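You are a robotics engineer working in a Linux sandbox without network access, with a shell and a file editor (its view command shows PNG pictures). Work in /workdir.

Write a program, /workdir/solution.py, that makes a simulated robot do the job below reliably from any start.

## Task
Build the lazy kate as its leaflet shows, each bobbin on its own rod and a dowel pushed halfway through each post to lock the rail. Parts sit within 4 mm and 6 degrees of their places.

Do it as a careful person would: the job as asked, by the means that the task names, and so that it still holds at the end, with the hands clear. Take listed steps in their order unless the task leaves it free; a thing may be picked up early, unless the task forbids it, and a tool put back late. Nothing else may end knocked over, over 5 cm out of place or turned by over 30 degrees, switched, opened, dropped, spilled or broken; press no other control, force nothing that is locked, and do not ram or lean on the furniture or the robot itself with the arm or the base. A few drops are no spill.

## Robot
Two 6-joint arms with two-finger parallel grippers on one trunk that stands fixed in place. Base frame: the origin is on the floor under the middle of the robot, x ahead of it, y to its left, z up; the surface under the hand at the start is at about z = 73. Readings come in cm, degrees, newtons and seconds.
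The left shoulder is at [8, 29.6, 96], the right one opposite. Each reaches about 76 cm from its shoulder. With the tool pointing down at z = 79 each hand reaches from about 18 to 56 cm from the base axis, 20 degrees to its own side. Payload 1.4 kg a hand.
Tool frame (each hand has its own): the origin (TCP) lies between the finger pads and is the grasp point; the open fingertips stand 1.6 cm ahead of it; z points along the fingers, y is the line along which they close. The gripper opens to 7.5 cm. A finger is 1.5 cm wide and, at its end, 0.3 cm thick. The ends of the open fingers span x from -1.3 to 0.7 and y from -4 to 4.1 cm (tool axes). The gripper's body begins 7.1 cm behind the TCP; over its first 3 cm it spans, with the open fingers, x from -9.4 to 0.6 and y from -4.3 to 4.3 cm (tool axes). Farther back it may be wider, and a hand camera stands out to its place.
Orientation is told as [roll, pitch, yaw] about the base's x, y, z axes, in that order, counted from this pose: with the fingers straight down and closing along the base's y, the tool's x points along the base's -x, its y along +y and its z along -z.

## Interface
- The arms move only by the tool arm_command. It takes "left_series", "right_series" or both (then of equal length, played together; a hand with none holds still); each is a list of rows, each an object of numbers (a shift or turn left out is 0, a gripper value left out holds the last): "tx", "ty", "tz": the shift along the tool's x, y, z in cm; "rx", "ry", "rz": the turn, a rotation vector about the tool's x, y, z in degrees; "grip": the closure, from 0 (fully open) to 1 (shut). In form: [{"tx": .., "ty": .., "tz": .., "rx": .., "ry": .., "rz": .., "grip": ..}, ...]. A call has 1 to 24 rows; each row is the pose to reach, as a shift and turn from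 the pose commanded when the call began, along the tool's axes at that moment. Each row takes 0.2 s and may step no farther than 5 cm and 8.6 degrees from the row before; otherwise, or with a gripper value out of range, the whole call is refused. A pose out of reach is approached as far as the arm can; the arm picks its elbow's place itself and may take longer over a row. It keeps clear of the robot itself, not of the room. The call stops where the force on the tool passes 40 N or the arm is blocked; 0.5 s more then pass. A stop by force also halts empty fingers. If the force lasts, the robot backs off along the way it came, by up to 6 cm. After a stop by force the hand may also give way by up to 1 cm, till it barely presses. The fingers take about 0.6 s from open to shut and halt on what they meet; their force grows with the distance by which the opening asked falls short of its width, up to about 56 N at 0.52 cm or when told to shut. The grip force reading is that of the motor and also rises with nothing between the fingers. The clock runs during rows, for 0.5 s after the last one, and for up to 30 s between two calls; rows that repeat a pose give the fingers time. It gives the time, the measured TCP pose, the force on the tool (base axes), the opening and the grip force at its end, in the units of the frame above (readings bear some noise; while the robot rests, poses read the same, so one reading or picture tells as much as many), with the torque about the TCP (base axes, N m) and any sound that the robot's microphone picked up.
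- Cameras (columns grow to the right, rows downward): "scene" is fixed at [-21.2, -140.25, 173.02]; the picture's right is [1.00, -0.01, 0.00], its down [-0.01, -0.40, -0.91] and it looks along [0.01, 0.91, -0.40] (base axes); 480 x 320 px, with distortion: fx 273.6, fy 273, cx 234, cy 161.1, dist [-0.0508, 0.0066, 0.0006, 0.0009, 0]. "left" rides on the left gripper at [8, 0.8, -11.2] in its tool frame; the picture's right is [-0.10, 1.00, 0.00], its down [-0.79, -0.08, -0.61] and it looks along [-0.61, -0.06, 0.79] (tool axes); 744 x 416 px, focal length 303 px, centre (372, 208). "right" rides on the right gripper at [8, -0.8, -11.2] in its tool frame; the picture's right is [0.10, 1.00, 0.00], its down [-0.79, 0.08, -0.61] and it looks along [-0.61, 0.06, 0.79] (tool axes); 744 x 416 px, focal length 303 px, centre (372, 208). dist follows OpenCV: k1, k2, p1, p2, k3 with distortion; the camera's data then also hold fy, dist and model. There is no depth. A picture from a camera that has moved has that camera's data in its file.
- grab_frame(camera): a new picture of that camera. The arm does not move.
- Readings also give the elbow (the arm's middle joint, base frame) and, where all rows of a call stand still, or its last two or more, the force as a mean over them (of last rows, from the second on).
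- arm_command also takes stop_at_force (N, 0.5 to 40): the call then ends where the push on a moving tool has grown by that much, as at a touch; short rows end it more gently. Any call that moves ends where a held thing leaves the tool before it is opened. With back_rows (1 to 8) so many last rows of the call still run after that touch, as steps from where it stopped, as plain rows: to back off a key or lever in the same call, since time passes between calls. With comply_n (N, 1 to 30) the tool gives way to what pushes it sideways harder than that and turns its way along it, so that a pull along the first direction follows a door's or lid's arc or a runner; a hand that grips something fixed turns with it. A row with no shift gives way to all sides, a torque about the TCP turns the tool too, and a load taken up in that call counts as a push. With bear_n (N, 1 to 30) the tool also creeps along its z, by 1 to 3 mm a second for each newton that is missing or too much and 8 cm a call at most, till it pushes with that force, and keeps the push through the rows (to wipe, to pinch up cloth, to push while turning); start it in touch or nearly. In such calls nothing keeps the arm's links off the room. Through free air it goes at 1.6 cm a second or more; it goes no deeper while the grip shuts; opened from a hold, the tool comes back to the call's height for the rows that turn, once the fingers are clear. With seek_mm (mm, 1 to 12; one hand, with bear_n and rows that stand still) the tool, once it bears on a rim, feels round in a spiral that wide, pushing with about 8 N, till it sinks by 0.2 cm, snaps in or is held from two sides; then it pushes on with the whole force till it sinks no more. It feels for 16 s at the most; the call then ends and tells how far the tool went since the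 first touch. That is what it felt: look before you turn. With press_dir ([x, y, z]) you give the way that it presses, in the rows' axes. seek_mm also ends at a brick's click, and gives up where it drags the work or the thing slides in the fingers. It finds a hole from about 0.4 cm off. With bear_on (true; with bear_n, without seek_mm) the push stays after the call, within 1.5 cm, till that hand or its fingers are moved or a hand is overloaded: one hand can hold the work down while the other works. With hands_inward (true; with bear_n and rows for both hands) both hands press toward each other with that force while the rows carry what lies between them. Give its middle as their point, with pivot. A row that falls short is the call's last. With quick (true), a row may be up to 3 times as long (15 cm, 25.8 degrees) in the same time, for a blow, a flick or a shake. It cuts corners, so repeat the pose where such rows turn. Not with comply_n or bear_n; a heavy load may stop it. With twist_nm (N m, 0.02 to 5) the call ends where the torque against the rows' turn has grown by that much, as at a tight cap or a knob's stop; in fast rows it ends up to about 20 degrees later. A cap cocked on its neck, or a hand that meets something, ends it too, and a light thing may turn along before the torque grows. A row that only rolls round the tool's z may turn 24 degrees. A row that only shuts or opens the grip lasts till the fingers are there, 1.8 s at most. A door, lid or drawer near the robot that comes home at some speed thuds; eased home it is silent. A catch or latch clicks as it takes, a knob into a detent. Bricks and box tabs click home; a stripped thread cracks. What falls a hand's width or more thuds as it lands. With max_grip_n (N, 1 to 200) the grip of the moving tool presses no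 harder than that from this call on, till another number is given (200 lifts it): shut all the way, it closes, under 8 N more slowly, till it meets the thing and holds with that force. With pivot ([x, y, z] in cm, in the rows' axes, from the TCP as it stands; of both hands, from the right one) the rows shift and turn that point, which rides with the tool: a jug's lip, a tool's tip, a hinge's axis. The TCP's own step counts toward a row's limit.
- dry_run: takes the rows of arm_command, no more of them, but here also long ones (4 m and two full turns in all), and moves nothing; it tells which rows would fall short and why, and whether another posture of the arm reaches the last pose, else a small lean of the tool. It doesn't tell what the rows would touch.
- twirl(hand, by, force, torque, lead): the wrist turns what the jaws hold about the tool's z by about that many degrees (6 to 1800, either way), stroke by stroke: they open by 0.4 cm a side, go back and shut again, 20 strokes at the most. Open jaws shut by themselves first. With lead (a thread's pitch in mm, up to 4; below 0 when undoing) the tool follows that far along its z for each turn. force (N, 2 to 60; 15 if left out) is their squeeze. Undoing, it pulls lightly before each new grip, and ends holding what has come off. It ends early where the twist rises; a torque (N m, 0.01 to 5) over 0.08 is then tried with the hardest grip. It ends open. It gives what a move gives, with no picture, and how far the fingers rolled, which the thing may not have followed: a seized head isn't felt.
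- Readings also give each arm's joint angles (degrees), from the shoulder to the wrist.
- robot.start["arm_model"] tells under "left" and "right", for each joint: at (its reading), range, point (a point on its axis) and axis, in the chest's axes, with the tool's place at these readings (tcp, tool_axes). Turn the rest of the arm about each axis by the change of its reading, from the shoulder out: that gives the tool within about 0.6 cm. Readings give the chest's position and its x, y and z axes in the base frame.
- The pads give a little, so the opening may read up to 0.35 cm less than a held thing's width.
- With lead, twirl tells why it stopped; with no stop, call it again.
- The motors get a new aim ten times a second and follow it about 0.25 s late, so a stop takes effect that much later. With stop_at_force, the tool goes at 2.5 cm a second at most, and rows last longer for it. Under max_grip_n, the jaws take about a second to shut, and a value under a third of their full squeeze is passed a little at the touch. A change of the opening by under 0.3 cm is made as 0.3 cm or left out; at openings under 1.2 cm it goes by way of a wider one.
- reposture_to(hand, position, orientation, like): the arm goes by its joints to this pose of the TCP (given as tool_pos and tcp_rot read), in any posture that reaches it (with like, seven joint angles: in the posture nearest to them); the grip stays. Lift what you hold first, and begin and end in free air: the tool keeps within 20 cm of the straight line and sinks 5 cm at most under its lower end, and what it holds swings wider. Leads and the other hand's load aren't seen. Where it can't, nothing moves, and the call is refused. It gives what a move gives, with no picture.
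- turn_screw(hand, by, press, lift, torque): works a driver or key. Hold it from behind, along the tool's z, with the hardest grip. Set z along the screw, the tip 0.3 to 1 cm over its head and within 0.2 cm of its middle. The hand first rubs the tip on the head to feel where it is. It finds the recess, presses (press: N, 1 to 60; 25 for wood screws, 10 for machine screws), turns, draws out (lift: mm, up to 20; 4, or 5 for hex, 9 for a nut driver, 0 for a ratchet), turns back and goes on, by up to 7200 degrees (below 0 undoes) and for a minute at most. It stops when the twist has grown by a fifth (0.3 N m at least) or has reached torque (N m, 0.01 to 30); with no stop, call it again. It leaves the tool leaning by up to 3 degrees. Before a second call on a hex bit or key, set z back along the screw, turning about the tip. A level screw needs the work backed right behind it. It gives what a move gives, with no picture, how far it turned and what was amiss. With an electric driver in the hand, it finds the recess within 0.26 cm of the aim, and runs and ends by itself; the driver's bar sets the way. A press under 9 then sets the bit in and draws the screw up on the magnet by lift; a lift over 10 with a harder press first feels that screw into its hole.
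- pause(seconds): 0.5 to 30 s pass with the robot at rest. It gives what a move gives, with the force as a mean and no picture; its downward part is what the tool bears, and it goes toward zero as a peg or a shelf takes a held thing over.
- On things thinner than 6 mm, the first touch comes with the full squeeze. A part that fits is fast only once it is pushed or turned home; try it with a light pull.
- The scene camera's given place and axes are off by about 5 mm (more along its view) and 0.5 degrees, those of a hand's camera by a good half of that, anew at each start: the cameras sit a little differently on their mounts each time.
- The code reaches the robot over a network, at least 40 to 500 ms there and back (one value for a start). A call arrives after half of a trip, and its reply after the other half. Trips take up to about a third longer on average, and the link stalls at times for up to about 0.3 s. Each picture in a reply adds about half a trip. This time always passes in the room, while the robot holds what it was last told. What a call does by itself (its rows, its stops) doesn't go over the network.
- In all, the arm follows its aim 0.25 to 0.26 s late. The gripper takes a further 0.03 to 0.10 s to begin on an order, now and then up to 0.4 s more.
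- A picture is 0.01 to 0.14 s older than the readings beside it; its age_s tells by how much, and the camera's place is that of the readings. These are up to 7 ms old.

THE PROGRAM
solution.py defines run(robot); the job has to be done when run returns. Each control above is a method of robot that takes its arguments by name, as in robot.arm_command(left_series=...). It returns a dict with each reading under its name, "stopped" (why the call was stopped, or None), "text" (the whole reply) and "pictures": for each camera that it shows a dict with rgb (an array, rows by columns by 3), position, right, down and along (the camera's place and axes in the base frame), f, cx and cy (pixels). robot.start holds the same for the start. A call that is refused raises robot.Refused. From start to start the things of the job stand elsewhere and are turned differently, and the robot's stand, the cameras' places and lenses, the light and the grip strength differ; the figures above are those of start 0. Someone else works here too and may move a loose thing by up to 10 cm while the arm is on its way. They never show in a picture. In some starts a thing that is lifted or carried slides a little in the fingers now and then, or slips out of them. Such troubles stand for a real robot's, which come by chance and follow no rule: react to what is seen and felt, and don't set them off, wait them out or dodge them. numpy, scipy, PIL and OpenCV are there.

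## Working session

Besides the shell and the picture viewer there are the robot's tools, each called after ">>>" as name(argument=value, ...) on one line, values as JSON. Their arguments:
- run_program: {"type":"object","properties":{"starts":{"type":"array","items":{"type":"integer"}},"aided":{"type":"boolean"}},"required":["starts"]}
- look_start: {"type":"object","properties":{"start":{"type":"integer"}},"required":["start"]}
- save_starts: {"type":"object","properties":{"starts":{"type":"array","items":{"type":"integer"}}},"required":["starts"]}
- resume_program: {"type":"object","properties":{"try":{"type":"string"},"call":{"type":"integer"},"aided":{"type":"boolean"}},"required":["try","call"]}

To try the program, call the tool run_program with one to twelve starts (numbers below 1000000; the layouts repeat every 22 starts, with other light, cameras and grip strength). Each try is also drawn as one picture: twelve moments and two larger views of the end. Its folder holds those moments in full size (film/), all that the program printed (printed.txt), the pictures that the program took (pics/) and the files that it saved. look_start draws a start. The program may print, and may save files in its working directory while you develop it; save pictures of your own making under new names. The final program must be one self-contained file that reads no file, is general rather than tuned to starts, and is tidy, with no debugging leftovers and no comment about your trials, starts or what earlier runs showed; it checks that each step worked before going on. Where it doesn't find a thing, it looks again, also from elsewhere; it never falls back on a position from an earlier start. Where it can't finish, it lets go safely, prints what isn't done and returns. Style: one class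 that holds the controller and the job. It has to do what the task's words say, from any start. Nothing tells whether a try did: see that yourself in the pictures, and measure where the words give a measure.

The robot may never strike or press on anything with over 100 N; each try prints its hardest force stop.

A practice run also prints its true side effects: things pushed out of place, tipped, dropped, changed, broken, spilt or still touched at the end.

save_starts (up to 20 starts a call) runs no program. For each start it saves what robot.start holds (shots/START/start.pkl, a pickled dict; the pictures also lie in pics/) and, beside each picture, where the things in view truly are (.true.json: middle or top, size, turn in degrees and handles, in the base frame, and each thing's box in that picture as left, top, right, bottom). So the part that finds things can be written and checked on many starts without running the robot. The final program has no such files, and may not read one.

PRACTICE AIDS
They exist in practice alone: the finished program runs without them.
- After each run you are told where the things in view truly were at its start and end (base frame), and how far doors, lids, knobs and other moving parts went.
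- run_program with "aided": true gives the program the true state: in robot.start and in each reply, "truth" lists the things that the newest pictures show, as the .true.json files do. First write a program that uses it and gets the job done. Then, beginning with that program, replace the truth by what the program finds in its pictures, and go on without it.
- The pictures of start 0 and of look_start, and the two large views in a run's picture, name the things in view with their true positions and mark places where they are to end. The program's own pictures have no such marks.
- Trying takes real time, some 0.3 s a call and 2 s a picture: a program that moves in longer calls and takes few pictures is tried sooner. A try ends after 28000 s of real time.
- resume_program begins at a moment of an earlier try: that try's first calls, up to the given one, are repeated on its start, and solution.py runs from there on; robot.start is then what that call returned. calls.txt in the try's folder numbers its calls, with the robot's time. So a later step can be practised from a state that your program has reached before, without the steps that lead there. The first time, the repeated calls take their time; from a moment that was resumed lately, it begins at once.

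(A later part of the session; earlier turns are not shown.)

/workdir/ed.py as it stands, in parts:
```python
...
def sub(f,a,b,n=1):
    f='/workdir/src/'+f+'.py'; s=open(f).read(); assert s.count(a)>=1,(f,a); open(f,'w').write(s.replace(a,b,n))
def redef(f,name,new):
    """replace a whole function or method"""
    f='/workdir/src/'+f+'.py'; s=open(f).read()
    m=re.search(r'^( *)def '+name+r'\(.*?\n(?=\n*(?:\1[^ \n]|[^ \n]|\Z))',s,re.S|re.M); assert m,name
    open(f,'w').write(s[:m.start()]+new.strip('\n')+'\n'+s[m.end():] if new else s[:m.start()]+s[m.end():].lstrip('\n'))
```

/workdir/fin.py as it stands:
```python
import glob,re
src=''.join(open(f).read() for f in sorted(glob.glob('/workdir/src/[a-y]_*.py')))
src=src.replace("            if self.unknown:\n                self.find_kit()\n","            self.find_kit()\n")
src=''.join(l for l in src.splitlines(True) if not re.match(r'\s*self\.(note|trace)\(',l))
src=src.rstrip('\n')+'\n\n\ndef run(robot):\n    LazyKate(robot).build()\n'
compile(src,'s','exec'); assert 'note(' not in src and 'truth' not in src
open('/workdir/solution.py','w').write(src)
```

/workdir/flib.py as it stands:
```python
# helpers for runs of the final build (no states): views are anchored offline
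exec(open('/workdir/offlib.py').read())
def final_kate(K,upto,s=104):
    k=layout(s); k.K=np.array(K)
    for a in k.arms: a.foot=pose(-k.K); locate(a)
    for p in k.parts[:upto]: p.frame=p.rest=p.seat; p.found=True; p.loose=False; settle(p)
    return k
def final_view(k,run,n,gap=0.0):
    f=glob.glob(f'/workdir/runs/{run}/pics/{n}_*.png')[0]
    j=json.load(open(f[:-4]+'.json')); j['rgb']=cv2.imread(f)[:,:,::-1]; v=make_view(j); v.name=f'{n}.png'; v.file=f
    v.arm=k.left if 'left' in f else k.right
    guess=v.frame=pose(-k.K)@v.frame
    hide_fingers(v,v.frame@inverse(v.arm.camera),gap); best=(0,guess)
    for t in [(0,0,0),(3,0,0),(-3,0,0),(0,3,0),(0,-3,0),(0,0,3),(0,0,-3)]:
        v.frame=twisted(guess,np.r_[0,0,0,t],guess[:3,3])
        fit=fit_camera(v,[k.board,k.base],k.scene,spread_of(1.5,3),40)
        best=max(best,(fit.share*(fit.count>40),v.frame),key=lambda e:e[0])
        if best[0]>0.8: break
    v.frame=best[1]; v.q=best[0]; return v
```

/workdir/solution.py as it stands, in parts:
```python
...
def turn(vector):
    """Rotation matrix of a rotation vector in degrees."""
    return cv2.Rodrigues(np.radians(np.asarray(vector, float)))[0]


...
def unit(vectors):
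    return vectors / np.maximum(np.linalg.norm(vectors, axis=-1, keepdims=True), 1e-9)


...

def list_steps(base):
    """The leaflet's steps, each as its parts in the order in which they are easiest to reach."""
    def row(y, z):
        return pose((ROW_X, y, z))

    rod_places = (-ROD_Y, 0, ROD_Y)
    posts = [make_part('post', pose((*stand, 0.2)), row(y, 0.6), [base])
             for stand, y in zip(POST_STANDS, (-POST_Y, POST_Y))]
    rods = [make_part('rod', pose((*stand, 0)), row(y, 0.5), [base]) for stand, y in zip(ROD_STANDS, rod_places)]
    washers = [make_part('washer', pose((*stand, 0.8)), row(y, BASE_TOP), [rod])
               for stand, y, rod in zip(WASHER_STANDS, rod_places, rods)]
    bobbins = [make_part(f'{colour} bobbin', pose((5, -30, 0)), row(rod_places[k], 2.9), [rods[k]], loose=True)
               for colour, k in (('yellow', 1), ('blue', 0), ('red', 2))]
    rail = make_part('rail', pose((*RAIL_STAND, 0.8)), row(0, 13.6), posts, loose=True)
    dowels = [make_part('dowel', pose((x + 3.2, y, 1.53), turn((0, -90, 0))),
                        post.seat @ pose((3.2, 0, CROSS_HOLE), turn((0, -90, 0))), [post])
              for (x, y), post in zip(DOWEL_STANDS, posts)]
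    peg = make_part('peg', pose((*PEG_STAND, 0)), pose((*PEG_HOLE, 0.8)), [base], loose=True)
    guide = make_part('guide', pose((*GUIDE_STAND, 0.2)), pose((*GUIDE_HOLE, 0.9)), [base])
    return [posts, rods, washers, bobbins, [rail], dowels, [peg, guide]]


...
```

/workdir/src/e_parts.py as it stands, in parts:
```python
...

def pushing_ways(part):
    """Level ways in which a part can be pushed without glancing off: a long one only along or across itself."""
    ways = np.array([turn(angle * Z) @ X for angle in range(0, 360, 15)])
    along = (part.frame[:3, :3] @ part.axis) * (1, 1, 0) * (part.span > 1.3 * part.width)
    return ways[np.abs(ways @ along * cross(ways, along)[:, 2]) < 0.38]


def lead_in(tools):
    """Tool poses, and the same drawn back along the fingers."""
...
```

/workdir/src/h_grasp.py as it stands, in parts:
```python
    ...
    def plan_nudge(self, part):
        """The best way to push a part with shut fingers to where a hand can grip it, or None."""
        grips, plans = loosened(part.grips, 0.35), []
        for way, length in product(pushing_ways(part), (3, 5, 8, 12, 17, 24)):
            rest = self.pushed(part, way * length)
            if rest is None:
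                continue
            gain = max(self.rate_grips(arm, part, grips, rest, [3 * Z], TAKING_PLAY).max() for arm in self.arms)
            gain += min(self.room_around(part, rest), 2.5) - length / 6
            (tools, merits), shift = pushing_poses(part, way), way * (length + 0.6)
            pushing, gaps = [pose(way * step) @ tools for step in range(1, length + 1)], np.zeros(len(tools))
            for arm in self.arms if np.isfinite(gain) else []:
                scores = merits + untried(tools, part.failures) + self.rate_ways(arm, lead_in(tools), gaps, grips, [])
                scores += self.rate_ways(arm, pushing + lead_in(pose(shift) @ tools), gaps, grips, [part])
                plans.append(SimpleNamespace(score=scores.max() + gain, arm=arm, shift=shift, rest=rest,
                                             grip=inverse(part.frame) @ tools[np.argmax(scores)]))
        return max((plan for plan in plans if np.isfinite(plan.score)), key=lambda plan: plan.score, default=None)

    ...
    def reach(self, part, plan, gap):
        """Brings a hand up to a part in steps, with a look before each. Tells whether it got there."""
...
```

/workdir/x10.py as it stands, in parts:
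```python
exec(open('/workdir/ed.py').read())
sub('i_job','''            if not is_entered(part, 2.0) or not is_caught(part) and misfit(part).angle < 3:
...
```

```bash
cd /workdir; cat src/f_ctrl.py src/i_job.py
```

```text
class LazyKate:
    """The controller and the job. A step that does not work raises RuntimeError and is tried again."""

    def __init__(self, robot):
        self.robot = robot
        self.random = np.random.default_rng(0)
        self.left, self.right = self.arms = [make_arm(robot.start, side) for side in ('left', 'right')]
        for arm in self.arms:
            arm.foot = pose(-np.array(KIT_GUESS))
            locate(arm)
        self.board, self.table, self.leaflet = body('board', BOARD), body('table', TABLE), body('leaflet', LEAFLET)
        self.base = SimpleNamespace(name='base', solids=BASE, colour='pine', middle=1.2 * Z, frame=np.eye(4),
                                    rest=np.eye(4), seat=np.eye(4), spread=IN_FENCE, doubt=IN_FENCE, lean=0.0)
        self.ground = [self.board, self.base, self.table]
        self.steps = list_steps(self.base)
        self.parts = [part for step in self.steps for part in step]
        self.unknown = [body('unknown things', [block('room', (0, 0, 8), (70, 150, 18))])]

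    @property
    def scene(self):
        return self.ground + [self.leaflet] + [part for part in self.parts if part.found]

    @property
    def missing(self):
        return [part for part in self.parts if not part.found]

    @property
    def unseated(self):
        return [part for part in self.parts if not part.seated]

    def other(self, arm):
        return self.right if arm is self.left else self.left

    def is_held(self, part):
        return any(arm.part is part for arm in self.arms)

    # ------------------------------------------------------------ moving

    def take_in(self, reply):
        for arm in self.arms:
            arm.gap = reply[arm.side + '_finger_gap']
            follow(arm, read_pose(reply, arm.side))

    def command(self, arm, rows, **options):
        """Sends rows to one arm, and checks that what is held still is. Gives the reason of a stop, if any."""
        try:
            reply = self.robot.arm_command(**{arm.side + '_series': rows}, **options)
        except self.robot.Refused as refusal:
            raise RuntimeError(f'a move was refused: {refusal}') from refusal
        self.take_in(reply)
        self.trace(arm, rows, options, reply)
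        for each in self.arms:
            if each.part and not grips_width(each, each.width):
                self.take_in(self.robot.pause(seconds=1.5))
                part, each.width = each.part, each.gap + 0.1
                if each.gap < 0.25:
                    each.part, part.found = None, False
                    part.falls.append(landed(part, shifted(part.frame, -15 * Z), -Z, 15, self.scene))
                raise RuntimeError(f'the {part.name} slipped in the {each.side} hand')
        return reply['stopped']

    def play(self, arm, postures, rest=1, **options):
        """Runs through true postures, one a row, or more rows where a step is too long for one."""
        aims = [reading_for(arm, joints) for joints in postures]
        aims += aims[-1:] * rest
        for _ in range(12):
            rows, at = [], arm.read
            while aims and len(rows) < 24:
                twist = twist_between(at, aims[0], at[:3, 3])
                count = int(max(np.linalg.norm(twist[:3]) / 4.5, np.linalg.norm(twist[3:]) / 8)) + 1
                at = aims.pop(0) if count == 1 else twisted(at, twist / count, at[:3, 3])
                step = inverse(arm.read) @ at
                rows.append(dict(zip(('tx', 'ty', 'tz', 'rx', 'ry', 'rz'), np.r_[step[:3, 3], turn_of(step)].tolist())))
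            stopped = self.command(arm, rows, **options)
            if stopped or not aims:
                return stopped
        return 'the way is too long'

    def slide(self, arm, tool, step=0.6, stir=0.0, **options):
        """Moves the tool in a straight line, or circling round that line by stir."""
        start = arm.tool
        twist = twist_between(start, tool, start[:3, 3])
        length = max(np.linalg.norm(twist[:3]), np.linalg.norm(twist[3:]) / 2.5)
        count = max(int(np.ceil(length / step)), 22 if stir else 1)
        shifts = stirring(count, stir, unit(twist[:3]))
        tools = [shifted(twisted(start, twist * (k + 1) / count, start[:3, 3]), shifts[k]) for k in range(count)]
        return self.play(arm, joints_for(arm, np.array(tools)), **options)

    def approach(self, arm, tool, way, beyond=0.0, stir=0.0, **options):
        """Backs off and comes up to a pose along a way: the joints' friction then leaves the same error each time."""
        marks = [-1.0, -1.5, -1.4, -1.1, -0.85, -0.6, -0.4, -0.2, 0.0]
        shifts = [way * mark for mark in marks]
        if stir:
            spiral = np.linspace(0.4, beyond - 0.15, 30)[:, None] * way + stirring(30, stir, way)
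            shifts += [way * 0.2, *spiral, way * beyond]
        else:
            shifts += [way * mark for mark in np.linspace(0, beyond, int(beyond / 0.2) + 1)[1:]]
        return self.play(arm, joints_for(arm, np.array([shifted(tool, shift) for shift in shifts])), rest=0, **options)

    def bear(self, arm, way, force, **options):
        """Pushes along a way with a force."""
        return self.command(arm, [{}] * 6, bear_n=force, press_dir=(way @ arm.tool[:3, :3]).tolist(), **options)

    def set_gap(self, arm, gap, force=200):
        if abs(gap - arm.gap) > 0.2:
            self.command(arm, [{'grip': float(np.clip(1 - gap / FULL_GAP, 0, 1))}], max_grip_n=force)

    def room_for(self, arm, joints, gap, skip=(), load=None):
        """For each posture, how far an arm and a load stay from the things and from postures that proved barred."""
        things = without(self.scene, [*skip, arm.part]) + self.unknown + [body('trunk', TRUNK, arm.foot)]
        barred = [np.linalg.norm((joints - posture) * JOINT_LEVERS, axis=-1) - 2 for posture in arm.barred]
        return np.min([clearance(arm_balls(arm, joints, gap, load), things)] + barred, 0)

    def waypoints(self, arm, ends, count):
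        """Postures that may lead from one to another: backed off, raised, and a number at random between the two."""
        tools = tool_at(arm, ends)
        lifts = np.array([(0, -a, -b, a + b - c, 0, 0) for a, b, c in ((8, 0, 0), (18, 0, 8), (30, -8, 15))])
        raised = ends[:, None] + lifts
        near = [shifted(tool @ pose((0, 0, -back)), rise * Z)
                for tool, back, rise in product(tools, (0, 4, 9), (0, 4, 8, 14))]
        joints = np.vstack([*raised, raised.mean(0), joints_for(arm, np.array(near))])
        if count:
            between = tool_at(arm, ends[0] + self.random.uniform(-0.1, 1.1, (count, 1)) * (ends[1] - ends[0]))
            between[:, :3, 3] += self.random.uniform((-14, -8, 0), (8, 8, 18), (count, 3))
            joints = np.vstack([joints, joints_for(arm, between)]) + self.random.normal(0, 5, (len(joints) + count, 6))
        return joints[(joint_room(arm.linkage, joints) > 5) & (tool_at(arm, joints)[:, 2, 3] < 42)]

    def find_route(self, arm, goal):
        """Postures on a free way to a goal, or None. To pass near things or low between the loose parts is a risk."""
        load, ends, others = load_balls(arm), np.array([arm.joints, goal]), own_balls(self.other(arm))

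        def measure(joints):
            balls = arm_balls(arm, joints, arm.gap, load)
            room = np.minimum(self.room_for(arm, joints, arm.gap, load=load), ball_clearance(balls, others) - 2.5)
            return room, lowest(balls), tool_at(arm, joints)[:, :3, 3]

        end_room, end_height, end_places = measure(ends)

        def risk(joints):
            room, height, places = measure(joints)
            away = places[:, None] - end_places
            gained = (room[:, None] - end_room + 0.3) / (0.2 * np.linalg.norm(away, axis=-1) + 0.01)
            leeway = np.maximum(gained.max(1), (room - 1) / 1.5)
            climb = (end_height - 4 + 0.8 * np.linalg.norm(away[..., :2], axis=-1)).min(1)
            low = height < np.minimum(climb, LOOSE_HEIGHT)
            return np.where(leeway > 0.1, 80 * np.maximum(1 - leeway, 0) ** 2 + 50 * low, np.inf)

        nodes, known, path = ends, {}, None
        for count, bearable in ((0, 12), (30, 30), (60, 60), (120, np.inf)):
            nodes = np.vstack([nodes, self.waypoints(arm, ends, count)])
            risks = risk(nodes)
            nodes, risks = nodes[np.isfinite(risks)], risks[np.isfinite(risks)]
            path, worst = cheapest_path(nodes, risks, risk, known)
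            if worst < bearable:
                break
        self.note('route', arm.side, count, round(worst, 1), path and len(path))
        return nodes[path] if path else None

    def paced(self, arm, route):
        """A route as postures one row apart, which lie closer together where it is tight."""
        postures = []
        for start, end in zip(route, route[1:]):
            fine = np.linspace(start, end, int(np.linalg.norm((end - start) * JOINT_LEVERS) / 0.5) + 2)
            tools = tool_at(arm, fine)
            room = self.room_for(arm, fine[::4], arm.gap, load=load_balls(arm)).repeat(4)[:len(fine) - 1]
            shifts = np.linalg.norm(np.diff(tools[:, :3, 3], axis=0), axis=1)
            turns = np.degrees(np.linalg.norm(np.diff(tools[:, :3, :3], axis=0), axis=(1, 2)) / np.sqrt(2))
            rows = np.r_[0, np.cumsum(np.maximum(shifts, turns / 1.8) / np.clip(0.8 + 0.55 * room, 1.0, 3.6))]
            marks = np.linspace(0, rows[-1], int(rows[-1]) + 2)[1:]
            shares = np.interp(marks, rows, np.linspace(0, 1, len(rows)))
            postures += [start + (end - start) * share for share in shares]
        return postures

    def travel(self, arm, tool, may_park=True):
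        """Takes the tool to a pose by a free way, if need be after parking the other arm."""
        goal = joints_for(arm, tool)
        if np.abs(goal - arm.joints).max() < 0.2:
            return
        route = self.find_route(arm, goal)
        if route is None and may_park and not self.other(arm).part:
            self.park(self.other(arm))
            route = self.find_route(arm, goal)
        if route is None:
            raise RuntimeError(f'there is no free way for the {arm.side} arm')
        postures = self.paced(arm, route)
        stopped = self.play(arm, postures, rest=2)
        if stopped or np.linalg.norm(arm.tool[:3, 3] - tool[:3, 3]) > 2.5:
            reached = np.argmin(np.linalg.norm((postures - arm.joints) * JOINT_LEVERS, axis=1))
            arm.barred.append(postures[min(reached + 2, len(postures) - 1)])
            raise RuntimeError(f'the {arm.side} arm did not arrive: {stopped}')

    def park(self, arm):
        side = 1 if arm is self.left else -1
        home = arm.foot @ pose((28, 34 * side, 102), tool_axes(15, -10 * side))
        if np.linalg.norm(arm.tool[:3, 3] - home[:3, 3]) > 2:
            self.travel(arm, home, may_park=False)

    def make_way(self, arm, tools, gap):
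        """Parks the other arm if it stands near some poses of this one."""
        balls = arm_balls(arm, joints_for(arm, np.array(tools)), gap, load_balls(arm))
        if ball_clearance(balls, own_balls(self.other(arm))).min() < 5:
            self.park(self.other(arm))

    # ------------------------------------------------------------ joining

    def watch(self, part, plan):
        """Puts the other hand's camera where it sees the joint from the side while the part goes in."""
        arm, tools = plan.arm, passage(part, plan)
        joints = joints_for(arm, np.array(tools + [tools[-1] @ pose((0, 0, -5))]))
        way, mouths = part.seat[:3, 2], meeting_points(part, part.depth)
        rises = (0.1, 1, 3) if part.hosts[0] is self.base or part.through else (0.3, 2, -2, -4, -6)
        points = [mouth + way * rise for mouth in mouths for rise in rises]
        square = crossing(way, mouths.mean(0) - (tools[0] @ arm.camera)[:3, 3])
        blockers, avoid = (arm_balls(arm, joints, arm.gap + 1, load).reshape(-1, 4) for load in (None, load_balls(arm)))
        place = self.vantage(self.other(arm), points, (22, 26, 31, 36),
                             lambda rays: square(rays) + unlike(part.shun[-2:])(rays),
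                             [part] + without(part.hosts, [self.base]), blockers, avoid)
        if place:
            self.travel(place.arm, place.tool)

    def sight_hosts(self, part, views, steady=False):
        """Corrects the poses of a part's hosts. steady tells that nothing has touched them since they were surveyed."""
        off = misfit(part)
        touching = off.height < part.depth + 0.3 and off.aside < 3
        for host in part.hosts:
            if host is self.base:
                self.sight(host, views)
                continue
            if steady:
                spread = host.doubt + wobble(host.middle, 0.01, 0.05 * host.lean)
                fit = self.fit_resting(host, views, host.frame, host.frame, spread)
                self.note('steady', host.name, round(fit.share, 2), fit.count, twist_between(host.frame, fit.frame, carry(host.frame, host.length * Z)))
                if verdict(fit):
                    host.frame = fit.frame
                if verdict(fit) is not False:
                    continue
            if touching or host.lean > 1 or self.sight(host, views) is False:
                self.sight(host, views, wobble(host.middle, 0.05, (2.5, 2.5, 0.5)))

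    def survey(self, part):
        """Views a part's hosts from more and more sides, until it is sure where their mouths are."""
        for arm in self.arms:
            if arm.part:
                self.park(arm)
        for host in part.hosts:
            host.doubt = host.spread
        points = [carry(host.frame, share * host.length * Z) for host in part.hosts for share in (0.45, 0.75, 1)]
        views = [self.look(arm) for arm in self.arms]
        while True:
            self.audit(part.hosts, views)
            self.sight_hosts(part, views)
            doubt = mouth_doubt(part)
            self.note('SURVEY', len(views), doubt, self.truth(part.hosts[0]))
            if np.linalg.norm(doubt) < 0.035 or len(views) > 5:
                return
            view = self.view_of(points, (20, 25, 31), crossing(part.seat[:3, 2], doubt), part.hosts)
            if view is None or any(np.linalg.norm((view.frame - other.frame)[:3, 3]) < 3 for other in views):
                return
            views.append(view)

    def observe(self, arm, jolt=1.0, steady=False):
        """Updates the held part and its hosts by both cameras."""
        views = [self.look(arm), self.look(self.other(arm))]
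        self.check_hold(arm, views, jolt)
        self.sight_hosts(arm.part, views, steady)
        self.note('OFF', vars(misfit(arm.part)), self.truth(arm.part), '| host', self.truth(arm.part.hosts[0]), 'doubt', mouth_doubt(arm.part))

    def enter(self, part, plan, stir):
        """Lines the held part up with its hosts and starts it in, circling by stir. Each attempt is watched anew.

        On the rim of a hole in the base, it is first only pushed, for feeling round within the hole drags the board.
        A host that may stay leaning after a miss has to be surveyed anew, so there is only one attempt.
        """
        arm, aim = plan.arm, partial(aim_tool, part, plan)
        way, in_base = -part.seat[:3, 2], part.hosts[0] is self.base
        for attempt in range(3 if part.hosts[0].lean < 1 else 1):
            self.watch(part, plan)
            self.observe(arm, 1.0, not attempt)
            self.approach(arm, aim(part.depth + 1.8), way, stop_at_force=15)
            self.observe(arm, 0.5, not attempt)
            for _ in range(5):
                self.approach(arm, aim(part.depth + 0.55), way, stop_at_force=15)
                self.observe(arm, 0.2, not attempt)
                error = cross(aim(part.depth + 0.55)[:3, 3] - arm.tool[:3, 3], way)
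                self.note('ERR', error)
                if np.linalg.norm(error) < 0.12:
                    break
            self.approach(arm, aim(part.depth), way, 1.0, max(stir, 0.2 * (attempt > 0)), stop_at_force=12)
            self.observe(arm)
            for feeling in ({}, {'seek_mm': 4}):
                if in_base and not is_entered(part) and (attempt == 2 or not is_beside(part)):
                    self.bear(arm, way, 9, **feeling)
                    self.observe(arm)
            if is_caught(part):
                part.shun.clear()
                return
            part.shun.append(unit(part.frame[:3, 3] - self.other(arm).view.frame[:3, 3]))
            self.slide(arm, aim(part.depth + part.hover), 0.4, stop_at_force=20)
        raise RuntimeError(f'the {part.name} does not go in')

    def push_home(self, part, plan):
        """Slides the held part on to where it is let go. If it does not get deep enough to stand, it is drawn out.

        Where it sticks askew, more force would only wedge it, so it is straightened first.
        """
        arm, aim, drop = plan.arm, partial(aim_tool, part, plan), plan.drop
        way, step = -part.seat[:3, 2], 0.6 if part.depth > 5 else 0.3
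        for attempt in range(5):
            if attempt and misfit(part).angle > 3:
                self.slide(arm, aim(misfit(part).height + 0.1), 0.2, stop_at_force=20)
                self.observe(arm)
            if attempt % 2 and not drop and misfit(part).angle < 3:
                self.bear(arm, way, 12)
            else:
                self.slide(arm, aim(drop or -0.15), step, 0.2 * (attempt > 1), stop_at_force=12)
            self.observe(arm)
            if not is_caught(part):
                break
            enough = part.depth - 1 if attempt == 4 else drop + 1 if drop else 0.17 + 0.12 * attempt
            if misfit(part).height < enough or host_lean(part) > 4.5:
                return
        self.slide(arm, aim(part.depth + part.hover), 0.4, stop_at_force=20)
        raise RuntimeError(f'the {part.name} hangs on its way in')

    def push_through(self, part, plan):
        """Slides the held part on through its host. It is straightened first and kept circling, lest it jam."""
        arm, seat = plan.arm, aim_for(part, 0)
        for attempt in range(5):
            for height, stir in ((misfit(part).height, 0.0), (plan.drop, 0.12 + 0.03 * attempt)):
                self.slide(arm, seat @ pose(height * Z) @ plan.twin @ inverse(arm.hold), 0.3, stir, stop_at_force=12)
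                self.observe(arm)
                if host_lean(part) < 1.5:
                    seat = aim_for(part, 0)
            tolerance = 0.5 if plan.drop else 0.11 + 0.02 * attempt
            if abs(misfit(part).height - plan.drop) < tolerance and host_lean(part) < 2:
                return

    def sight_seated(self, part, views):
        """Looks for a part all along its way in, but first where it was let go and on its seat. Gives the best fit."""
        last, way = part.frame, part.seat[:3, 2]
        along = np.outer(np.r_[way, 0, 0, 0], np.r_[way, 0, 0, 0])
        spread = wobble(part.seat[:3, :3] @ part.middle, 0.1, 1.5) + spread_of(0.12, 1) + 0.2 * along
        fits = []
        for frame in (last, aim_for(part, 0)):
            part.frame = frame
            start = scan_body(views, part, self.scene, carry(frame, part.middle), spread_of(0.25, 2) + 0.8 * along)
            fits.append(self.fit_resting(part, views, frame if start is None else start, frame, spread))
        best = max(fits, key=support_of)
        part.frame = best.frame
        frames = [shifted(best.frame, way * (height - misfit(part).height))
                  for height in np.arange(-2.4 * part.through, part.depth, 0.6)]
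        other = self.fit_any(part, views, frames, spread)
        self.note('seated', part.name, [(round(fit.share, 2), fit.count, round(float(way @ (fit.frame - part.seat)[:3, 3]), 2)) for fit in fits + [other]])
        if support_of(other) > 1.15 * support_of(best) + 3:
            best = other
        part.found = bool(verdict(best))
        part.frame = part.rest = best.frame if part.found else last
        part.spread, part.doubt = spread, best.spread
        return best

    def confirm(self, part):
        """Finds where a part that was let go has come to rest, from more sides if need be. Tells whether it is home.

        A part that has no stop is always measured from the side as well.
        """
        views, way, shun = [self.look(arm) for arm in self.arms], part.seat[:3, 2], []
        while True:
            sure = is_clear(self.sight_seated(part, views)) and way @ part.doubt[:3, :3] @ way < 0.15 ** 2
            measure = part.through and abs(misfit(part).height) < 0.6
            if sure and (shun or not measure) or len(shun) > 3:
                break
            shun += [unit(part.seat[:3, 3] - view.frame[:3, 3]) for view in views]
            merit = broadside(way) if sure else novelty(shun)
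            view = self.view_of(extremes(part), (18, 22, 27, 33), merit, [part])
            if view is None:
                break
            views = views * part.found + [view]
        self.sight_hosts(part, views)
        self.note('CONFIRM', part.name, part.found, vars(misfit(part)), self.truth(part), 'axial %.2f' % np.sqrt(way @ part.doubt[:3, :3] @ way))
        return part.found and is_home(part)

    def recheck(self, part):
        """Takes a part that was seated for unseated unless it is seen to be home still."""
        part.seated = False
        if self.confirm(part):
            settle(part)

    def audit(self, parts, views):
        """Makes sure that the seated ones among some parts have not been knocked from their places."""
        for part in parts:
            if part.seated and is_absent(self.fit_resting(part, views, part.frame, part.rest, part.spread)):
                self.note('AUDIT', part.name)
                self.recheck(part)
                if not part.seated:
                    raise RuntimeError(f'the {part.name} has come out again')

    def join(self, part, plan, stir):
        """Puts the held part on its seat, or as near as this grip allows, and lets go. Tells whether it is home."""
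        arm, tools = plan.arm, passage(part, plan)
        self.make_way(arm, tools, arm.gap + 1)
        if not is_entered(part):
            self.travel(arm, tools[0])
        elif not is_caught(part):
            self.slide(arm, tools[0], 0.4, stop_at_force=20)
        if is_entered(part):
            self.watch(part, plan)
        else:
            self.enter(part, plan, stir)
        if part.through:
            self.push_through(part, plan)
        else:
            self.push_home(part, plan)
        self.let_go(arm)
        part.loose = False
        if plan.drop and not part.through:
            part.frame = aim_for(part, 0) @ plan.twin
        return self.confirm(part)

    # ------------------------------------------------------------ the job

    def install(self, part):
        """Makes one attempt to bring a part home, from wherever it is now. After many in vain, it is sought anew."""
        for arm in self.arms:
            if arm.part and (arm.part is not part or part.attempts % 6 == 0):
                held = arm.part
                self.put_away(arm)
                held.found = False
        self.search()
        if not is_entered(part) and part.hosts[0] is not self.base:
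            self.survey(part)
        home = is_home(part) and not self.is_held(part)
        if not home and not self.join(part, self.fetch(part), 0.2 * (part.through or part.attempts > 2)):
            raise RuntimeError(f'the {part.name} does not sit right')
        settle(part)
        self.audit(without(self.parts, [part]), [arm.view for arm in self.arms])

    def assemble(self):
        """Fits the parts in the leaflet's order, and goes back to any that has come out again."""
        while self.unseated:
            part = self.unseated[0]
            part.attempts += 1
            self.note('STEP' if part.attempts == 1 else 'AGAIN', part.name, self.save(part) if part.attempts == 1 else '')
            try:
                self.install(part)
            except RuntimeError as error:
                self.note('TROUBLE', error)
                if part.attempts > 15:
                    raise

    def leave(self):
        """Sets down what is still held and takes both hands away."""
        for attempt in range(4):
            for arm in sorted(self.arms, key=lambda arm: (not arm.part, -arm.tool[2, 3])):
                try:
                    if arm.part:
                        self.put_away(arm, attempt < 2)
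                    self.park(arm)
                except RuntimeError as error:
                    print(f'The {arm.side} hand is not clear yet: {error}.')

    def build(self):
        """Follows the leaflet step by step, and then checks the parts that a hand may have brushed since."""
        try:
            if self.unknown:
                self.find_kit()
            self.assemble()
            self.note('STEP', 'inspection', self.save(None))
            for part in self.parts[-5:-1]:
                self.recheck(part)
                self.assemble()
            print('The lazy kate is built.')
        except RuntimeError as error:
            print(f'Stopped because {error}. Not fitted:', ', '.join(part.name for part in self.unseated))
        finally:
            self.leave()
```

```bash
cd /workdir; cat src/g_see.py
```

```text
    # ------------------------------------------------------------ looking

    def snap(self, arm):
        """A picture from a hand's camera, with the fingers and the other arm masked."""
        view = make_view(self.robot.grab_frame(camera=arm.side)['pictures'][arm.side])
        follow(arm, view.frame @ inverse(arm.read_camera))
        view.arm, view.frame = arm, arm.tool @ arm.camera
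        hide_fingers(view, arm.tool, arm.gap)
        other = self.other(arm)
        hide_balls(view, arm_balls(other, other.joints, other.gap))
        return view

    def look(self, arm):
        """Takes a picture and corrects the arm's errors by the base and the stands in it."""
        arm.view = self.snap(arm)
        self.anchor(arm, arm.view)
        return arm.view

    def anchor(self, arm, view):
        guess = view.frame = arm.tool @ arm.camera
        slopes = error_slopes(arm, guess[:3, 3])
        prior = 3 * slopes @ arm.spread @ slopes.T + spread_of(0.1, 0.3)
        search = np.clip(8 * np.sqrt(prior[3:, 3:].trace()), 8, 45)
        fit = fit_camera(view, [self.board, self.base], self.scene, prior, search)
        anchored = fit.share > 0.6 and fit.share * fit.count > 30
        twist = twist_between(guess, view.frame, guess[:3, 3])
        self.note('anchor', arm.side, round(fit.share, 2), fit.count, twist)
        if anchored:
            absorb(arm, slopes, twist, prior, fit.spread)
        else:
            view.frame = guess
        return anchored

    def vantage(self, arm, points, distances, merit, skip=(), blockers=None, avoid=None):
        """A free tool pose from which the camera shows some points well, and if it can the base too, with its score.

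        merit rates the lines of sight; things in skip are seen through; blockers are balls that hide the points,
        and avoid those that the arm keeps away from; both are the other arm if left out.
        """
        points = np.atleast_2d(points).astype(float)
        target = points.mean(0)
        axes = np.array([tool_axes(tilt, heading) for tilt in range(-10, 66, 15) for heading in range(-120, 121, 15)])
        spots = np.array([carry(arm.camera, unit(np.array([side, -0.3, 1])) * distance)
                          for side in (-0.45, 0, 0.45) for distance in distances])
        tools = np.tile(np.eye(4), (len(axes) * len(spots), 1, 1))
        tools[:, :3, :3] = axes.repeat(len(spots), 0)
        tools[:, :3, 3] = target - (spots @ axes.transpose(0, 2, 1)).reshape(-1, 3)
        tools = np.concatenate([arm.tool[None], tools])
        joints = joints_for(arm, tools)
        slack = joint_room(arm.linkage, joints)
        tools, joints, slack = tools[slack > 6], joints[slack > 6], slack[slack > 6]
        cameras = tools @ arm.camera
        eyes = cameras[:, :3, 3]

        def framed(places):
            local = (places - eyes[:, None]) @ cameras[:, :3, :3]
            across, down = np.abs(local[..., 0]) / local[..., 2], local[..., 1] / local[..., 2]
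            between = across < (arm.gap / 2 - 0.9) / 14
            return (local[..., 2] > 0) & (across < 1.1) & (down > -0.63) & ((down < -0.17) | between & (down < 0.25))

        seen = framed(points)
        blockers = own_balls(self.other(arm)) if blockers is None else blockers
        avoid = blockers if avoid is None else avoid
        for k, point in enumerate(points):
            rays, lengths = unit(eyes - point), np.linalg.norm(eyes - point, axis=1)
            offsets = blockers[:, :3] - point
            along = np.clip(rays @ offsets.T, 0, lengths[:, None])
            beside = np.linalg.norm(offsets, axis=1) ** 2 + along * (along - 2 * rays @ offsets.T)
            seen[:, k] &= np.all(beside > (blockers[:, 3] + 0.3) ** 2, axis=1)
            seen[:, k] &= cast(without(self.scene, skip), point, rays)[0] > lengths
        corners = np.array([(x, y, BASE_TOP) for x in (-5.6, 5.6) for y in (-15.5, -5, 5, 15.5)])
        score = (10 * seen.mean(1) + 3 * np.sqrt(framed(corners).mean(1)) + np.minimum(slack, 15) / 15
                 - np.linalg.norm(eyes - target, axis=1) / 8
                 - np.linalg.norm((joints - arm.joints) * JOINT_LEVERS, axis=1) / 60)
        score += merit(unit(target - eyes)) - np.linalg.norm(carry(arm.foot, arm.linkage.foot) - target) / 15
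        for batch in np.array_split(np.argsort(-score), len(score) // 40 + 1):
            balls = arm_balls(arm, joints[batch], arm.gap)
            good = (self.room_for(arm, joints[batch], arm.gap) > 2.5) & (ball_clearance(balls, avoid) > 5.5)
            good &= seen[batch].any(1) & (lowest(balls) > LOOSE_HEIGHT + 1)
            if good.any():
                best = batch[np.argmax(good)]
                return SimpleNamespace(arm=arm, tool=tools[best], score=score[best])
        return None

    def view_of(self, points, distances, merit, skip=()):
        """A view of some points by the free hand that can show them best. None if neither can."""
        places = [self.vantage(arm, points, distances, merit, skip) for arm in self.arms if not arm.part]
        best = max(filter(None, places), key=lambda place: place.score, default=None)
        if best is None:
            return None
        self.travel(best.arm, best.tool)
        return self.look(best.arm)

    def find_kit(self):
        """Finds where each camera sits on its hand and where the kit lies."""
        for arm in self.arms:
            self.set_gap(arm, FULL_GAP)
        for arm, side in zip(self.arms, (1, -1)):
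            self.travel(arm, pose((-17, 24 * side, 27), tool_axes(5, -25 * side)))
        for arm, side in zip(self.arms, (1, -1)):
            for x, y, z, tilt, heading in ((-17, 24, 27, 5, -25), (-20, 20, 31, 12, -10), (-14, 28, 30, 0, -45)):
                self.travel(arm, pose((x, y * side, z), tool_axes(tilt, heading * side)))
                if self.find_base(arm):
                    break
            else:
                raise RuntimeError(f'the {arm.side} camera did not find the base')
        self.unknown = []

    def find_base(self, arm):
        view = self.snap(arm)
        mount = fit_mount([view, make_view(self.robot.start['pictures'][arm.side])], [arm.gap] * 2, arm.read_camera)
        arm.camera = arm.camera if mount is None else mount
        self.note('mount', arm.side, mount is not None, twist_between(arm.read_camera, arm.camera, arm.camera[:3, 3]))
        guess = view.frame = arm.tool @ arm.camera
        hide_fingers(view, arm.tool, arm.gap)
        best = (0.5, None)
        for shift in sorted(((x, y, 0) for x in range(-12, 13, 4) for y in range(-24, 25, 4)), key=np.linalg.norm):
            view.frame = shifted(guess, shift)
            fit = fit_camera(view, [self.board, self.base], self.scene, spread_of(3, 3), 25)
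            best = max(best, (fit.share * (fit.count > 150), view.frame), key=lambda pair: pair[0])
            if best[0] > 0.68:
                break
        self.note('kit', best[0], shift)
        if best[1] is None:
            return False
        shift = BASE_TOP * Z - carry(guess @ inverse(best[1]), BASE_TOP * Z)
        for each in self.arms if arm is self.left else [arm]:
            each.foot = shifted(each.foot, shift * (1, 1, 0))
            locate(each)
        return self.anchor(arm, view)

    def fit_resting(self, part, views, frame, rest, spread):
        slopes = error_slopes(views[0].arm, carry(frame, part.middle))
        prior = spread + 0.3 * slopes @ views[0].arm.spread @ slopes.T + spread_of(0.005, 0.02)
        return fit_body(views, part, self.scene, frame, rest, prior)

    def fit_any(self, part, views, starts, spread):
        """The best of the fits that begin at each of some poses."""
        fits = [self.fit_resting(part, views, start, start, spread) for start in starts if start is not None]
        return max(fits, key=support_of)

    def sight(self, part, views, spread=None, least=0.0):
        """Corrects the pose of a part that no hand holds. Tells whether it is there, or None if the views can't tell.

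        With a spread, it is also looked for that far around. least is a share of its outline that must be found.
        """
        if spread is None:
            fit = self.fit_resting(part, views, part.frame, part.rest, part.spread)
        else:
            starts = [scan_body(views, part, self.scene, carry(part.frame, part.middle), spread), part.frame, part.rest]
            fit = max((self.fit_resting(part, views, start, part.rest, part.spread + 0.25 * spread)
                       for start in starts if start is not None), key=support_of)
        there = verdict(fit) and bool(fit.share > least)
        self.note('sight', part.name, there, round(fit.share, 2), fit.count, twist_between(part.rest, fit.frame, carry(part.rest, part.middle)))
        if there:
            part.frame, part.doubt = fit.frame, fit.spread
        return there

    def sight_held(self, arm, view):
        """Corrects the pose of the part in a hand by that hand's own view or by the other's. Gives the fit."""
        part = arm.part
        guess, centre = part.frame, carry(part.frame, part.middle)
        slopes = error_slopes(arm, centre, float(view.arm is not arm), 1.0)
        prior = 2 * slopes @ arm.spread @ slopes.T + spread_of(0.03, 0.1)
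        fit = fit_body([view], part, self.scene, guess, guess, prior)
        self.note('held', 'own' if view.arm is arm else 'witness', part.name, verdict(fit), round(fit.share, 2), fit.count, twist_between(guess, fit.frame, centre))
        if verdict(fit, 8):
            absorb(arm, slopes, twist_between(guess, fit.frame, centre), prior, fit.spread)
        return fit

    def track_held(self, arm, views, jolt=1.0):
        """Finds how the part lies in the fingers now, and tells whether that worked.

        It may have sunk or swung in them; jolt tells how much it was shaken. A sinking is only believed where it
        leaves the part clear of the base, which would hide the end that tells.
        """
        part, tool, across = arm.part, arm.tool, arm.tool[:3, 1]
        shake_hold(arm, jolt)
        last, taken, down = part.frame, tool @ inverse(arm.grip), across * across[2] - Z
        pads, to_kit = place_balls(tool, np.array([(0, 0, 0, 0.9), (0, 0, 1, 0.6)])), np.kron(np.eye(2), tool[:3, :3])

        def fitted(frame):
            slopes = error_slopes(arm, carry(frame, part.middle), 0.0, 1.0)
            prior = slopes @ arm.spread @ slopes.T + spread_of(0.06, 0.3)
            return fit_body(views, part, self.scene, frame, frame, prior)

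        def worth(fit):
            twist, as_taken = (twist_between(frame, fit.frame, tool[:3, 3]) for frame in (last, taken))
            sunk, risen = max(twist[2], as_taken[2] - 0.1) < -0.25, min(twist[2], as_taken[2]) > 1
            buried = sunk and clearance(place_balls(fit.frame, shape_balls(part.solids)), [self.base]) < 0.5
            if not verdict(fit) or buried or risen or clearance(pads, [body('', part.solids, fit.frame)]) > 0:
                return -np.inf
            oddness = min(np.linalg.norm(move[3:]) / 6 + np.linalg.norm(move[:3] - down * max(move[:3] @ down, 0)) * 4
                          for move in (twist, as_taken))
            forced = min(strain(tool, fit.frame, other) for other in (last, pinched(tool, fit.frame, arm.grip)))
            return evidence(fit) - oddness - forced

        kept = best = fitted(last)
        wide = [(0.6, 6), (1.0, 20), (2.0, 12), (0.6, 40)], np.arange(0.4, 3.3, 0.4)
        narrow = [(0.5, 5)], (-0.3, 0.3)
        for spreads, sinkings in (wide, narrow):
            starts = [scan_body(views, part, self.scene, tool[:3, 3], to_kit @ hold_spread(*spread) @ to_kit.T)
                      for spread in spreads]
            starts += [shifted(pinched(tool, part.frame, arm.grip), down * sinking) for sinking in sinkings] + [taken]
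            best = max([best] + [fitted(start) for start in starts if start is not None], key=worth)
            if worth(best) < evidence(kept) + 3 + 0.025 * kept.count:
                break
            part.frame = best.frame
        if part.frame is not last:
            self.note('SLID', twist_between(arm.hold, inverse(arm.tool) @ best.frame, np.zeros(3)), round(evidence(kept)), round(worth(best)))
            set_hold(arm, best.frame, 0.3, 3)
        fits = [self.sight_held(arm, view) for view in views]
        return any(map(verdict, fits)) or not any(map(is_absent, fits))

    def fit_loose(self, part, view, guess, spread):
        """Fits a part near a guess, and if that leaves a doubt looks for it as far around as a spread allows."""
        fit = self.fit_resting(part, [view], guess, guess, spread)
        if is_clear(fit):
            return fit
        guessed = body(part.name, part.solids, guess)
        start = scan_body([view], guessed, without(self.scene, [part]), carry(guess, part.middle), spread)
        return fit if start is None else max(fit, self.fit_resting(part, [view], start, guess, spread), key=support_of)

    def fit_tilted(self, part, view, guess):
        """Fits a part that may lean any way. One view hardly tells its range, so it is put where it meets a thing."""
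        frame = self.fit_loose(part, view, guess, TUMBLED).frame
        resting = landed(part, frame, unit(carry(frame, part.middle) - view.frame[:3, 3]), 3, self.scene)
        return self.fit_resting(part, [view], resting, resting, spread_of(0.1, 4))

    def has_room(self, part, frame):
        """Whether a part could lie at a pose, where no other part is, nor anything that only looks like one."""
        others = [other for other in without(self.parts, [part]) if other.found] + [body('lookalikes', LOOKALIKES)]
        return clearance(place_balls(frame, shape_balls(part.solids)), others) > -0.3

    def is_on_way_in(self, part, view):
        """Looks for a part in its host, if it went missing there."""
        if part.entry is None:
            return False
        before, part.frame = (part.frame, part.rest, part.spread), part.entry
        if not verdict(self.sight_seated(part, [view])):
            part.frame, part.rest, part.spread = before
        return part.found

    def detect(self, part, view):
        """Looks for a part where it last was and anywhere else in a view. Tells whether that leaves no doubt.

        It is taken to lie level unless only a tilt, as against a stand, explains what the view shows.
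        A part that a hand has been at may have fallen onto anything, so one view is not enough for it.
        """
        if self.is_on_way_in(part, view):
            return True
        best, part.found, well = 0.0, False, False
        gains, on_paper = colour_gains(view, self.scene, part.colour.replace('steel', 'silver'))
        guesses = [guess for guess in guess_poses(view, part, gains, on_paper, self.ground)
                   if self.has_room(part, guess)]
        likely = [part.rest] + part.falls[-1:] + guesses[:7]
        for guess, tilted in [*product(likely, [False]), *product(guesses[:3], [True])]:
            if tilted and well:
                break
            fit = self.fit_tilted(part, view, guess) if tilted else self.fit_loose(part, view, guess, LYING)
            centre = carry(guess, part.middle)
            twist = twist_between(guess, fit.frame, centre)
            score = fit.count * (fit.share - fit.bars.found)
            score -= 2 + 0.14 * fit.count if tilted else 1.5 * np.linalg.norm(twist[3:5])
            score -= 5 * sum(np.linalg.norm(centre - ghost) < 2 for ghost in part.ghosts)
            coloured = fit.bars is BARS['steel'] or match_silhouette(view, part, fit.frame, gains, 1)[0] > 8
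            self.note('detect', part.name, 'tilted' * tilted, round(fit.share, 2), fit.count, round(score, 1), coloured, self.has_room(part, fit.frame), carry(fit.frame, part.middle), twist[3:])
            if verdict(fit) and coloured and score > best and self.has_room(part, fit.frame):
                best, part.frame, part.found, part.loose = score, fit.frame, True, True
                part.rest = fit.frame if tilted else twisted(guess, twist * (1, 1, 0, 0, 0, 1), centre)
                part.spread, well = 0.2 * TUMBLED if tilted else LYING, fit.share > 0.8 and fit.count > 45
        return well and not part.attempts and shows(view, extremes(part), without(self.scene, [part])).all()

    def pin_down(self, part, views):
        """Finds the height, tilt and ends of a part that the first of two views shows. Tells whether both agree."""
        scanned = scan_body(views, part, self.scene, carry(part.frame, part.middle), blind_spread(part, views[0]))
        free = self.fit_any(part, views, [part.frame, scanned], TUMBLED)
        along = np.array([free.frame @ pose(part.axis * part.span * k / 10) for k in range(-3, 4)])
        free = max((self.fit_any(part, views, along @ end, TUMBLED) for end in part.ends), key=lambda fit: fit.share)
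        reach = 1 + 0.3 * part.length * free.frame[2, 2] ** 4
        resting = landed(part, levelled(part, free.frame), -Z, reach, self.scene)
        level = self.fit_resting(part, views, resting, resting, LEVEL)
        frame, spread = (level.frame, LEVEL) if support_of(level) > 0.85 * support_of(free) else (free.frame, PROPPED)
        fits = [self.fit_resting(part, [view], frame, frame, spread_of(0.05, 0.3)) for view in views]
        self.note('pin', part.name, spread is LEVEL, round(support_of(free)), round(support_of(level)), [(round(fit.share, 2), fit.count) for fit in fits], carry(frame, part.middle), frame[:3, 2])
        shares, bars = [fit.share for fit in fits], fits[0].bars
        agreed = all(map(verdict, fits)) and min(shares) > bars.found and np.mean(shares) > bars.clear
        if not agreed or not self.has_room(part, frame):
            return False
        part.frame, part.rest, part.spread = frame, frame, spread
        return True

    def look_closer(self, part, view):
        """Views a part from nearer by and from other sides, until it is beyond doubt or proves not to be there."""
        shun = []
        while part.found and len(shun) < 3:
            shun.append(unit(carry(part.frame, part.middle) - view.frame[:3, 3]))
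            merit = parallax(part.frame[:3, :3] @ part.axis, shun) if part.attempts else novelty(shun[1:])
            last, view = view, self.view_of(extremes(part), (21, 28, 37), merit, [part])
            if view is None or part.attempts and self.pin_down(part, [last, view]) or self.detect(part, view):
                return

    def search(self):
        """Looks over the table, from ever new places, until each missing part is found and has been seen whole."""
        for part in filter(is_entered, self.missing):
            part.entry = part.frame
            self.confirm(part)
        spots = np.array([(x, y, 1.5) for x in range(-18, 23, 4) for y in range(-60, 47, 4)])
        spots[:, 2] += BASE_TOP * np.all(np.abs(spots[:, :2]) < BASE[0].half[:2] + 1, axis=1)
        looks, eyes = np.zeros(len(spots)), []
        while self.missing:
            if len(eyes) > 24:
                self.missing[0].ghosts.clear()
                raise RuntimeError(f'the {self.missing[0].name} was not found')
            last = carry(self.missing[0].frame, self.missing[0].middle)
            cost = np.linalg.norm((spots - last)[:, :2], axis=1) + 35 * looks
            first = spots[np.argmin(cost)]
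            near = (np.linalg.norm(spots - first, axis=1) < 16) & (cost < cost.min() + 20)
            view = self.view_of(spots[near], (30, 37, 44), novelty([unit(first - eye) for eye in eyes[-5:]]))
            looks += 0.4 * near
            eyes.append(first + 30 * Z if view is None else view.frame[:3, 3])
            if view is None:
                continue
            looks += 0.8 * shows(view, spots, self.scene)
            for part in [part for part in self.missing if not self.detect(part, view)]:
                self.look_closer(part, view)
```

```bash
cd /workdir; python - <<'E'
exec(open('/workdir/ed.py').read())
redef('e_parts','pushing_ways','''
def pushing_ways(part):
    """Level ways in which a part can be pushed without glancing off: a long one only along or across itself."""
    along = (part.frame[:3, :3] @ part.axis) * (1, 1, 0)
    if part.span < 1.3 * part.width or np.linalg.norm(along) < 0.5:
        return [turn(angle * Z) @ X for angle in range(0, 360, 15)]
    return [turn(angle * Z) @ unit(along) for angle in (0, 70, 90, 110, 180, 250, 270, 290)]
''')
sub('f_ctrl','''        self.steps = list_steps(self.base)
        self.parts = [part for step in self.steps for part in step]
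''','''        self.parts = list_parts(self.base)
''')
sub('e_parts','''def list_steps(base):
    """The leaflet's steps, each as its parts in the order in which they are easiest to reach."""''','''def list_parts(base):
    """The parts in the order of the leaflet's steps, and within a step as they are easiest to reach."""''')
sub('e_parts','''    return [posts, rods, washers, bobbins, [rail], dowels, [peg, guide]]''','''    return [*posts, *rods, *washers, *bobbins, rail, *dowels, peg, guide]''')
E
grep -n "steps" dbg.py flib.py t16.py inj.py ov.py offlib.py xlib*.py | head; python fin.py; awk 'length>120' solution.py; python t67.py
```

```text
dbg.py:45:    fresh=[p for s in list_steps(k.base) for p in s]
guide (-2.97, -17.4, 0.7) plan None 1.3s 2.6s ('right', 11.5, array([-12.42,   2.13,   0.  ]), 'tilt 45 head 60', 'tip', array([  2.38, -18.38,   0.91]), array([-14.8 , -15.37,   0.69]))
blue bobbin (12.9, -9.04, 2.79) plan None 3.6s 0.9s ('right', 12.4, array([ -2.24, -12.4 ,   0.  ]), 'tilt 45 head 60', 'tip', array([14.05, -3.89,  2.16]), array([ 10.76, -20.85,   2.79]))
blue bobbin (11.94, -12.84, 2.79) plan None 3.6s 1.3s ('right', 14.2, array([ -0.26, -12.6 ,   0.  ]), 'tilt 30 head 45', 'tip', array([12.21, -7.66,  2.08]), array([ 11.7 , -24.84,   2.79]))
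red bobbin (11.9, 2, 2.79) plan None 3.8s 0.9s ('left', 9.8, array([ 0.26, 12.6 ,  0.  ]), 'tilt 45 head -75', 'tip', array([11.58, -3.4 ,  2.16]), array([12.14, 14.  ,  2.79]))
red bobbin (9.5, 2, 2.79) plan 2.9 1.1s 2.2s ('right', 9.0, array([0. , 3.6, 0. ]), 'tilt 45 head 90', 'tip', array([ 9.72, -3.99,  2.16]), array([9.5 , 5.  , 2.79]))
washer (2.2, 9.28, 2.65) plan None 3.2s 1.1s None
washer (1.2, 3.5, 2.65) plan None 3.1s 3.8s ('left', 5.4, array([-10.91,  -6.3 ,   0.  ]), 'tilt 60 head -15', 'tip', array([1.16, 3.28, 3.46]), array([-9.19, -2.5 ,  0.25]))
washer (8.6, 3.5, 0.25) plan 3.0 0.4s 3.0s ('left', 9.6, array([2.23, 8.31, 0.  ]), 'tilt 30 head -90', 'tip', array([7.58, 0.52, 0.55]), array([10.67, 11.23,  0.25]))
rod (8.09, -1.27, 0.39) plan 4.0 0.5s 2.2s ('left', 10.1, array([-0. , -3.6,  0. ]), 'tilt 15 head -15', 'tip', array([8.04, 7.02, 0.54]), array([ 8.09, -4.27,  0.39]))
rod (6.85, -1.27, 0.39) plan None 2.2s 1.9s ('left', 8.5, array([3.38, 1.23, 0.  ]), 'tilt 30 head -30', 'tip', array([ 6.75, -1.47,  1.14]), array([ 9.67, -0.24,  0.39]))
rod (-6.85, -1.27, 0.39) plan None 1.8s 2.7s ('left', 10.5, array([-3.38,  1.23,  0.  ]), 'tilt 15 head -45', 'tip', array([-7.  , -1.43,  1.04]), array([-9.67, -0.24,  0.39]))
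dowel (6.8, -1.27, 0.35) plan None 4.1s 1.8s None
dowel (8.8, -1.27, 0.35) plan None 4.2s 1.2s None
peg (7.8, 3, 1.1) plan None 1.6s 1.2s None
guide (-2.5, 0, 3.1) plan None 1.6s 1.9s ('right', 9.8, array([-8.08,  2.94,  0.  ]), 'tilt 60 head 30', 'tip', array([-2.38, -0.18,  4.35]), array([-10.02,   2.74,   0.69]))
guide (-7.4, 0, 0.7) plan None 1.4s 3.2s ('left', 11.4, array([-3.38,  1.23,  0.  ]), 'tilt 0 head 0', 'tip', array([-7.61,  0.06,  1.59]), array([-10.22,   1.03,   0.69]))
```

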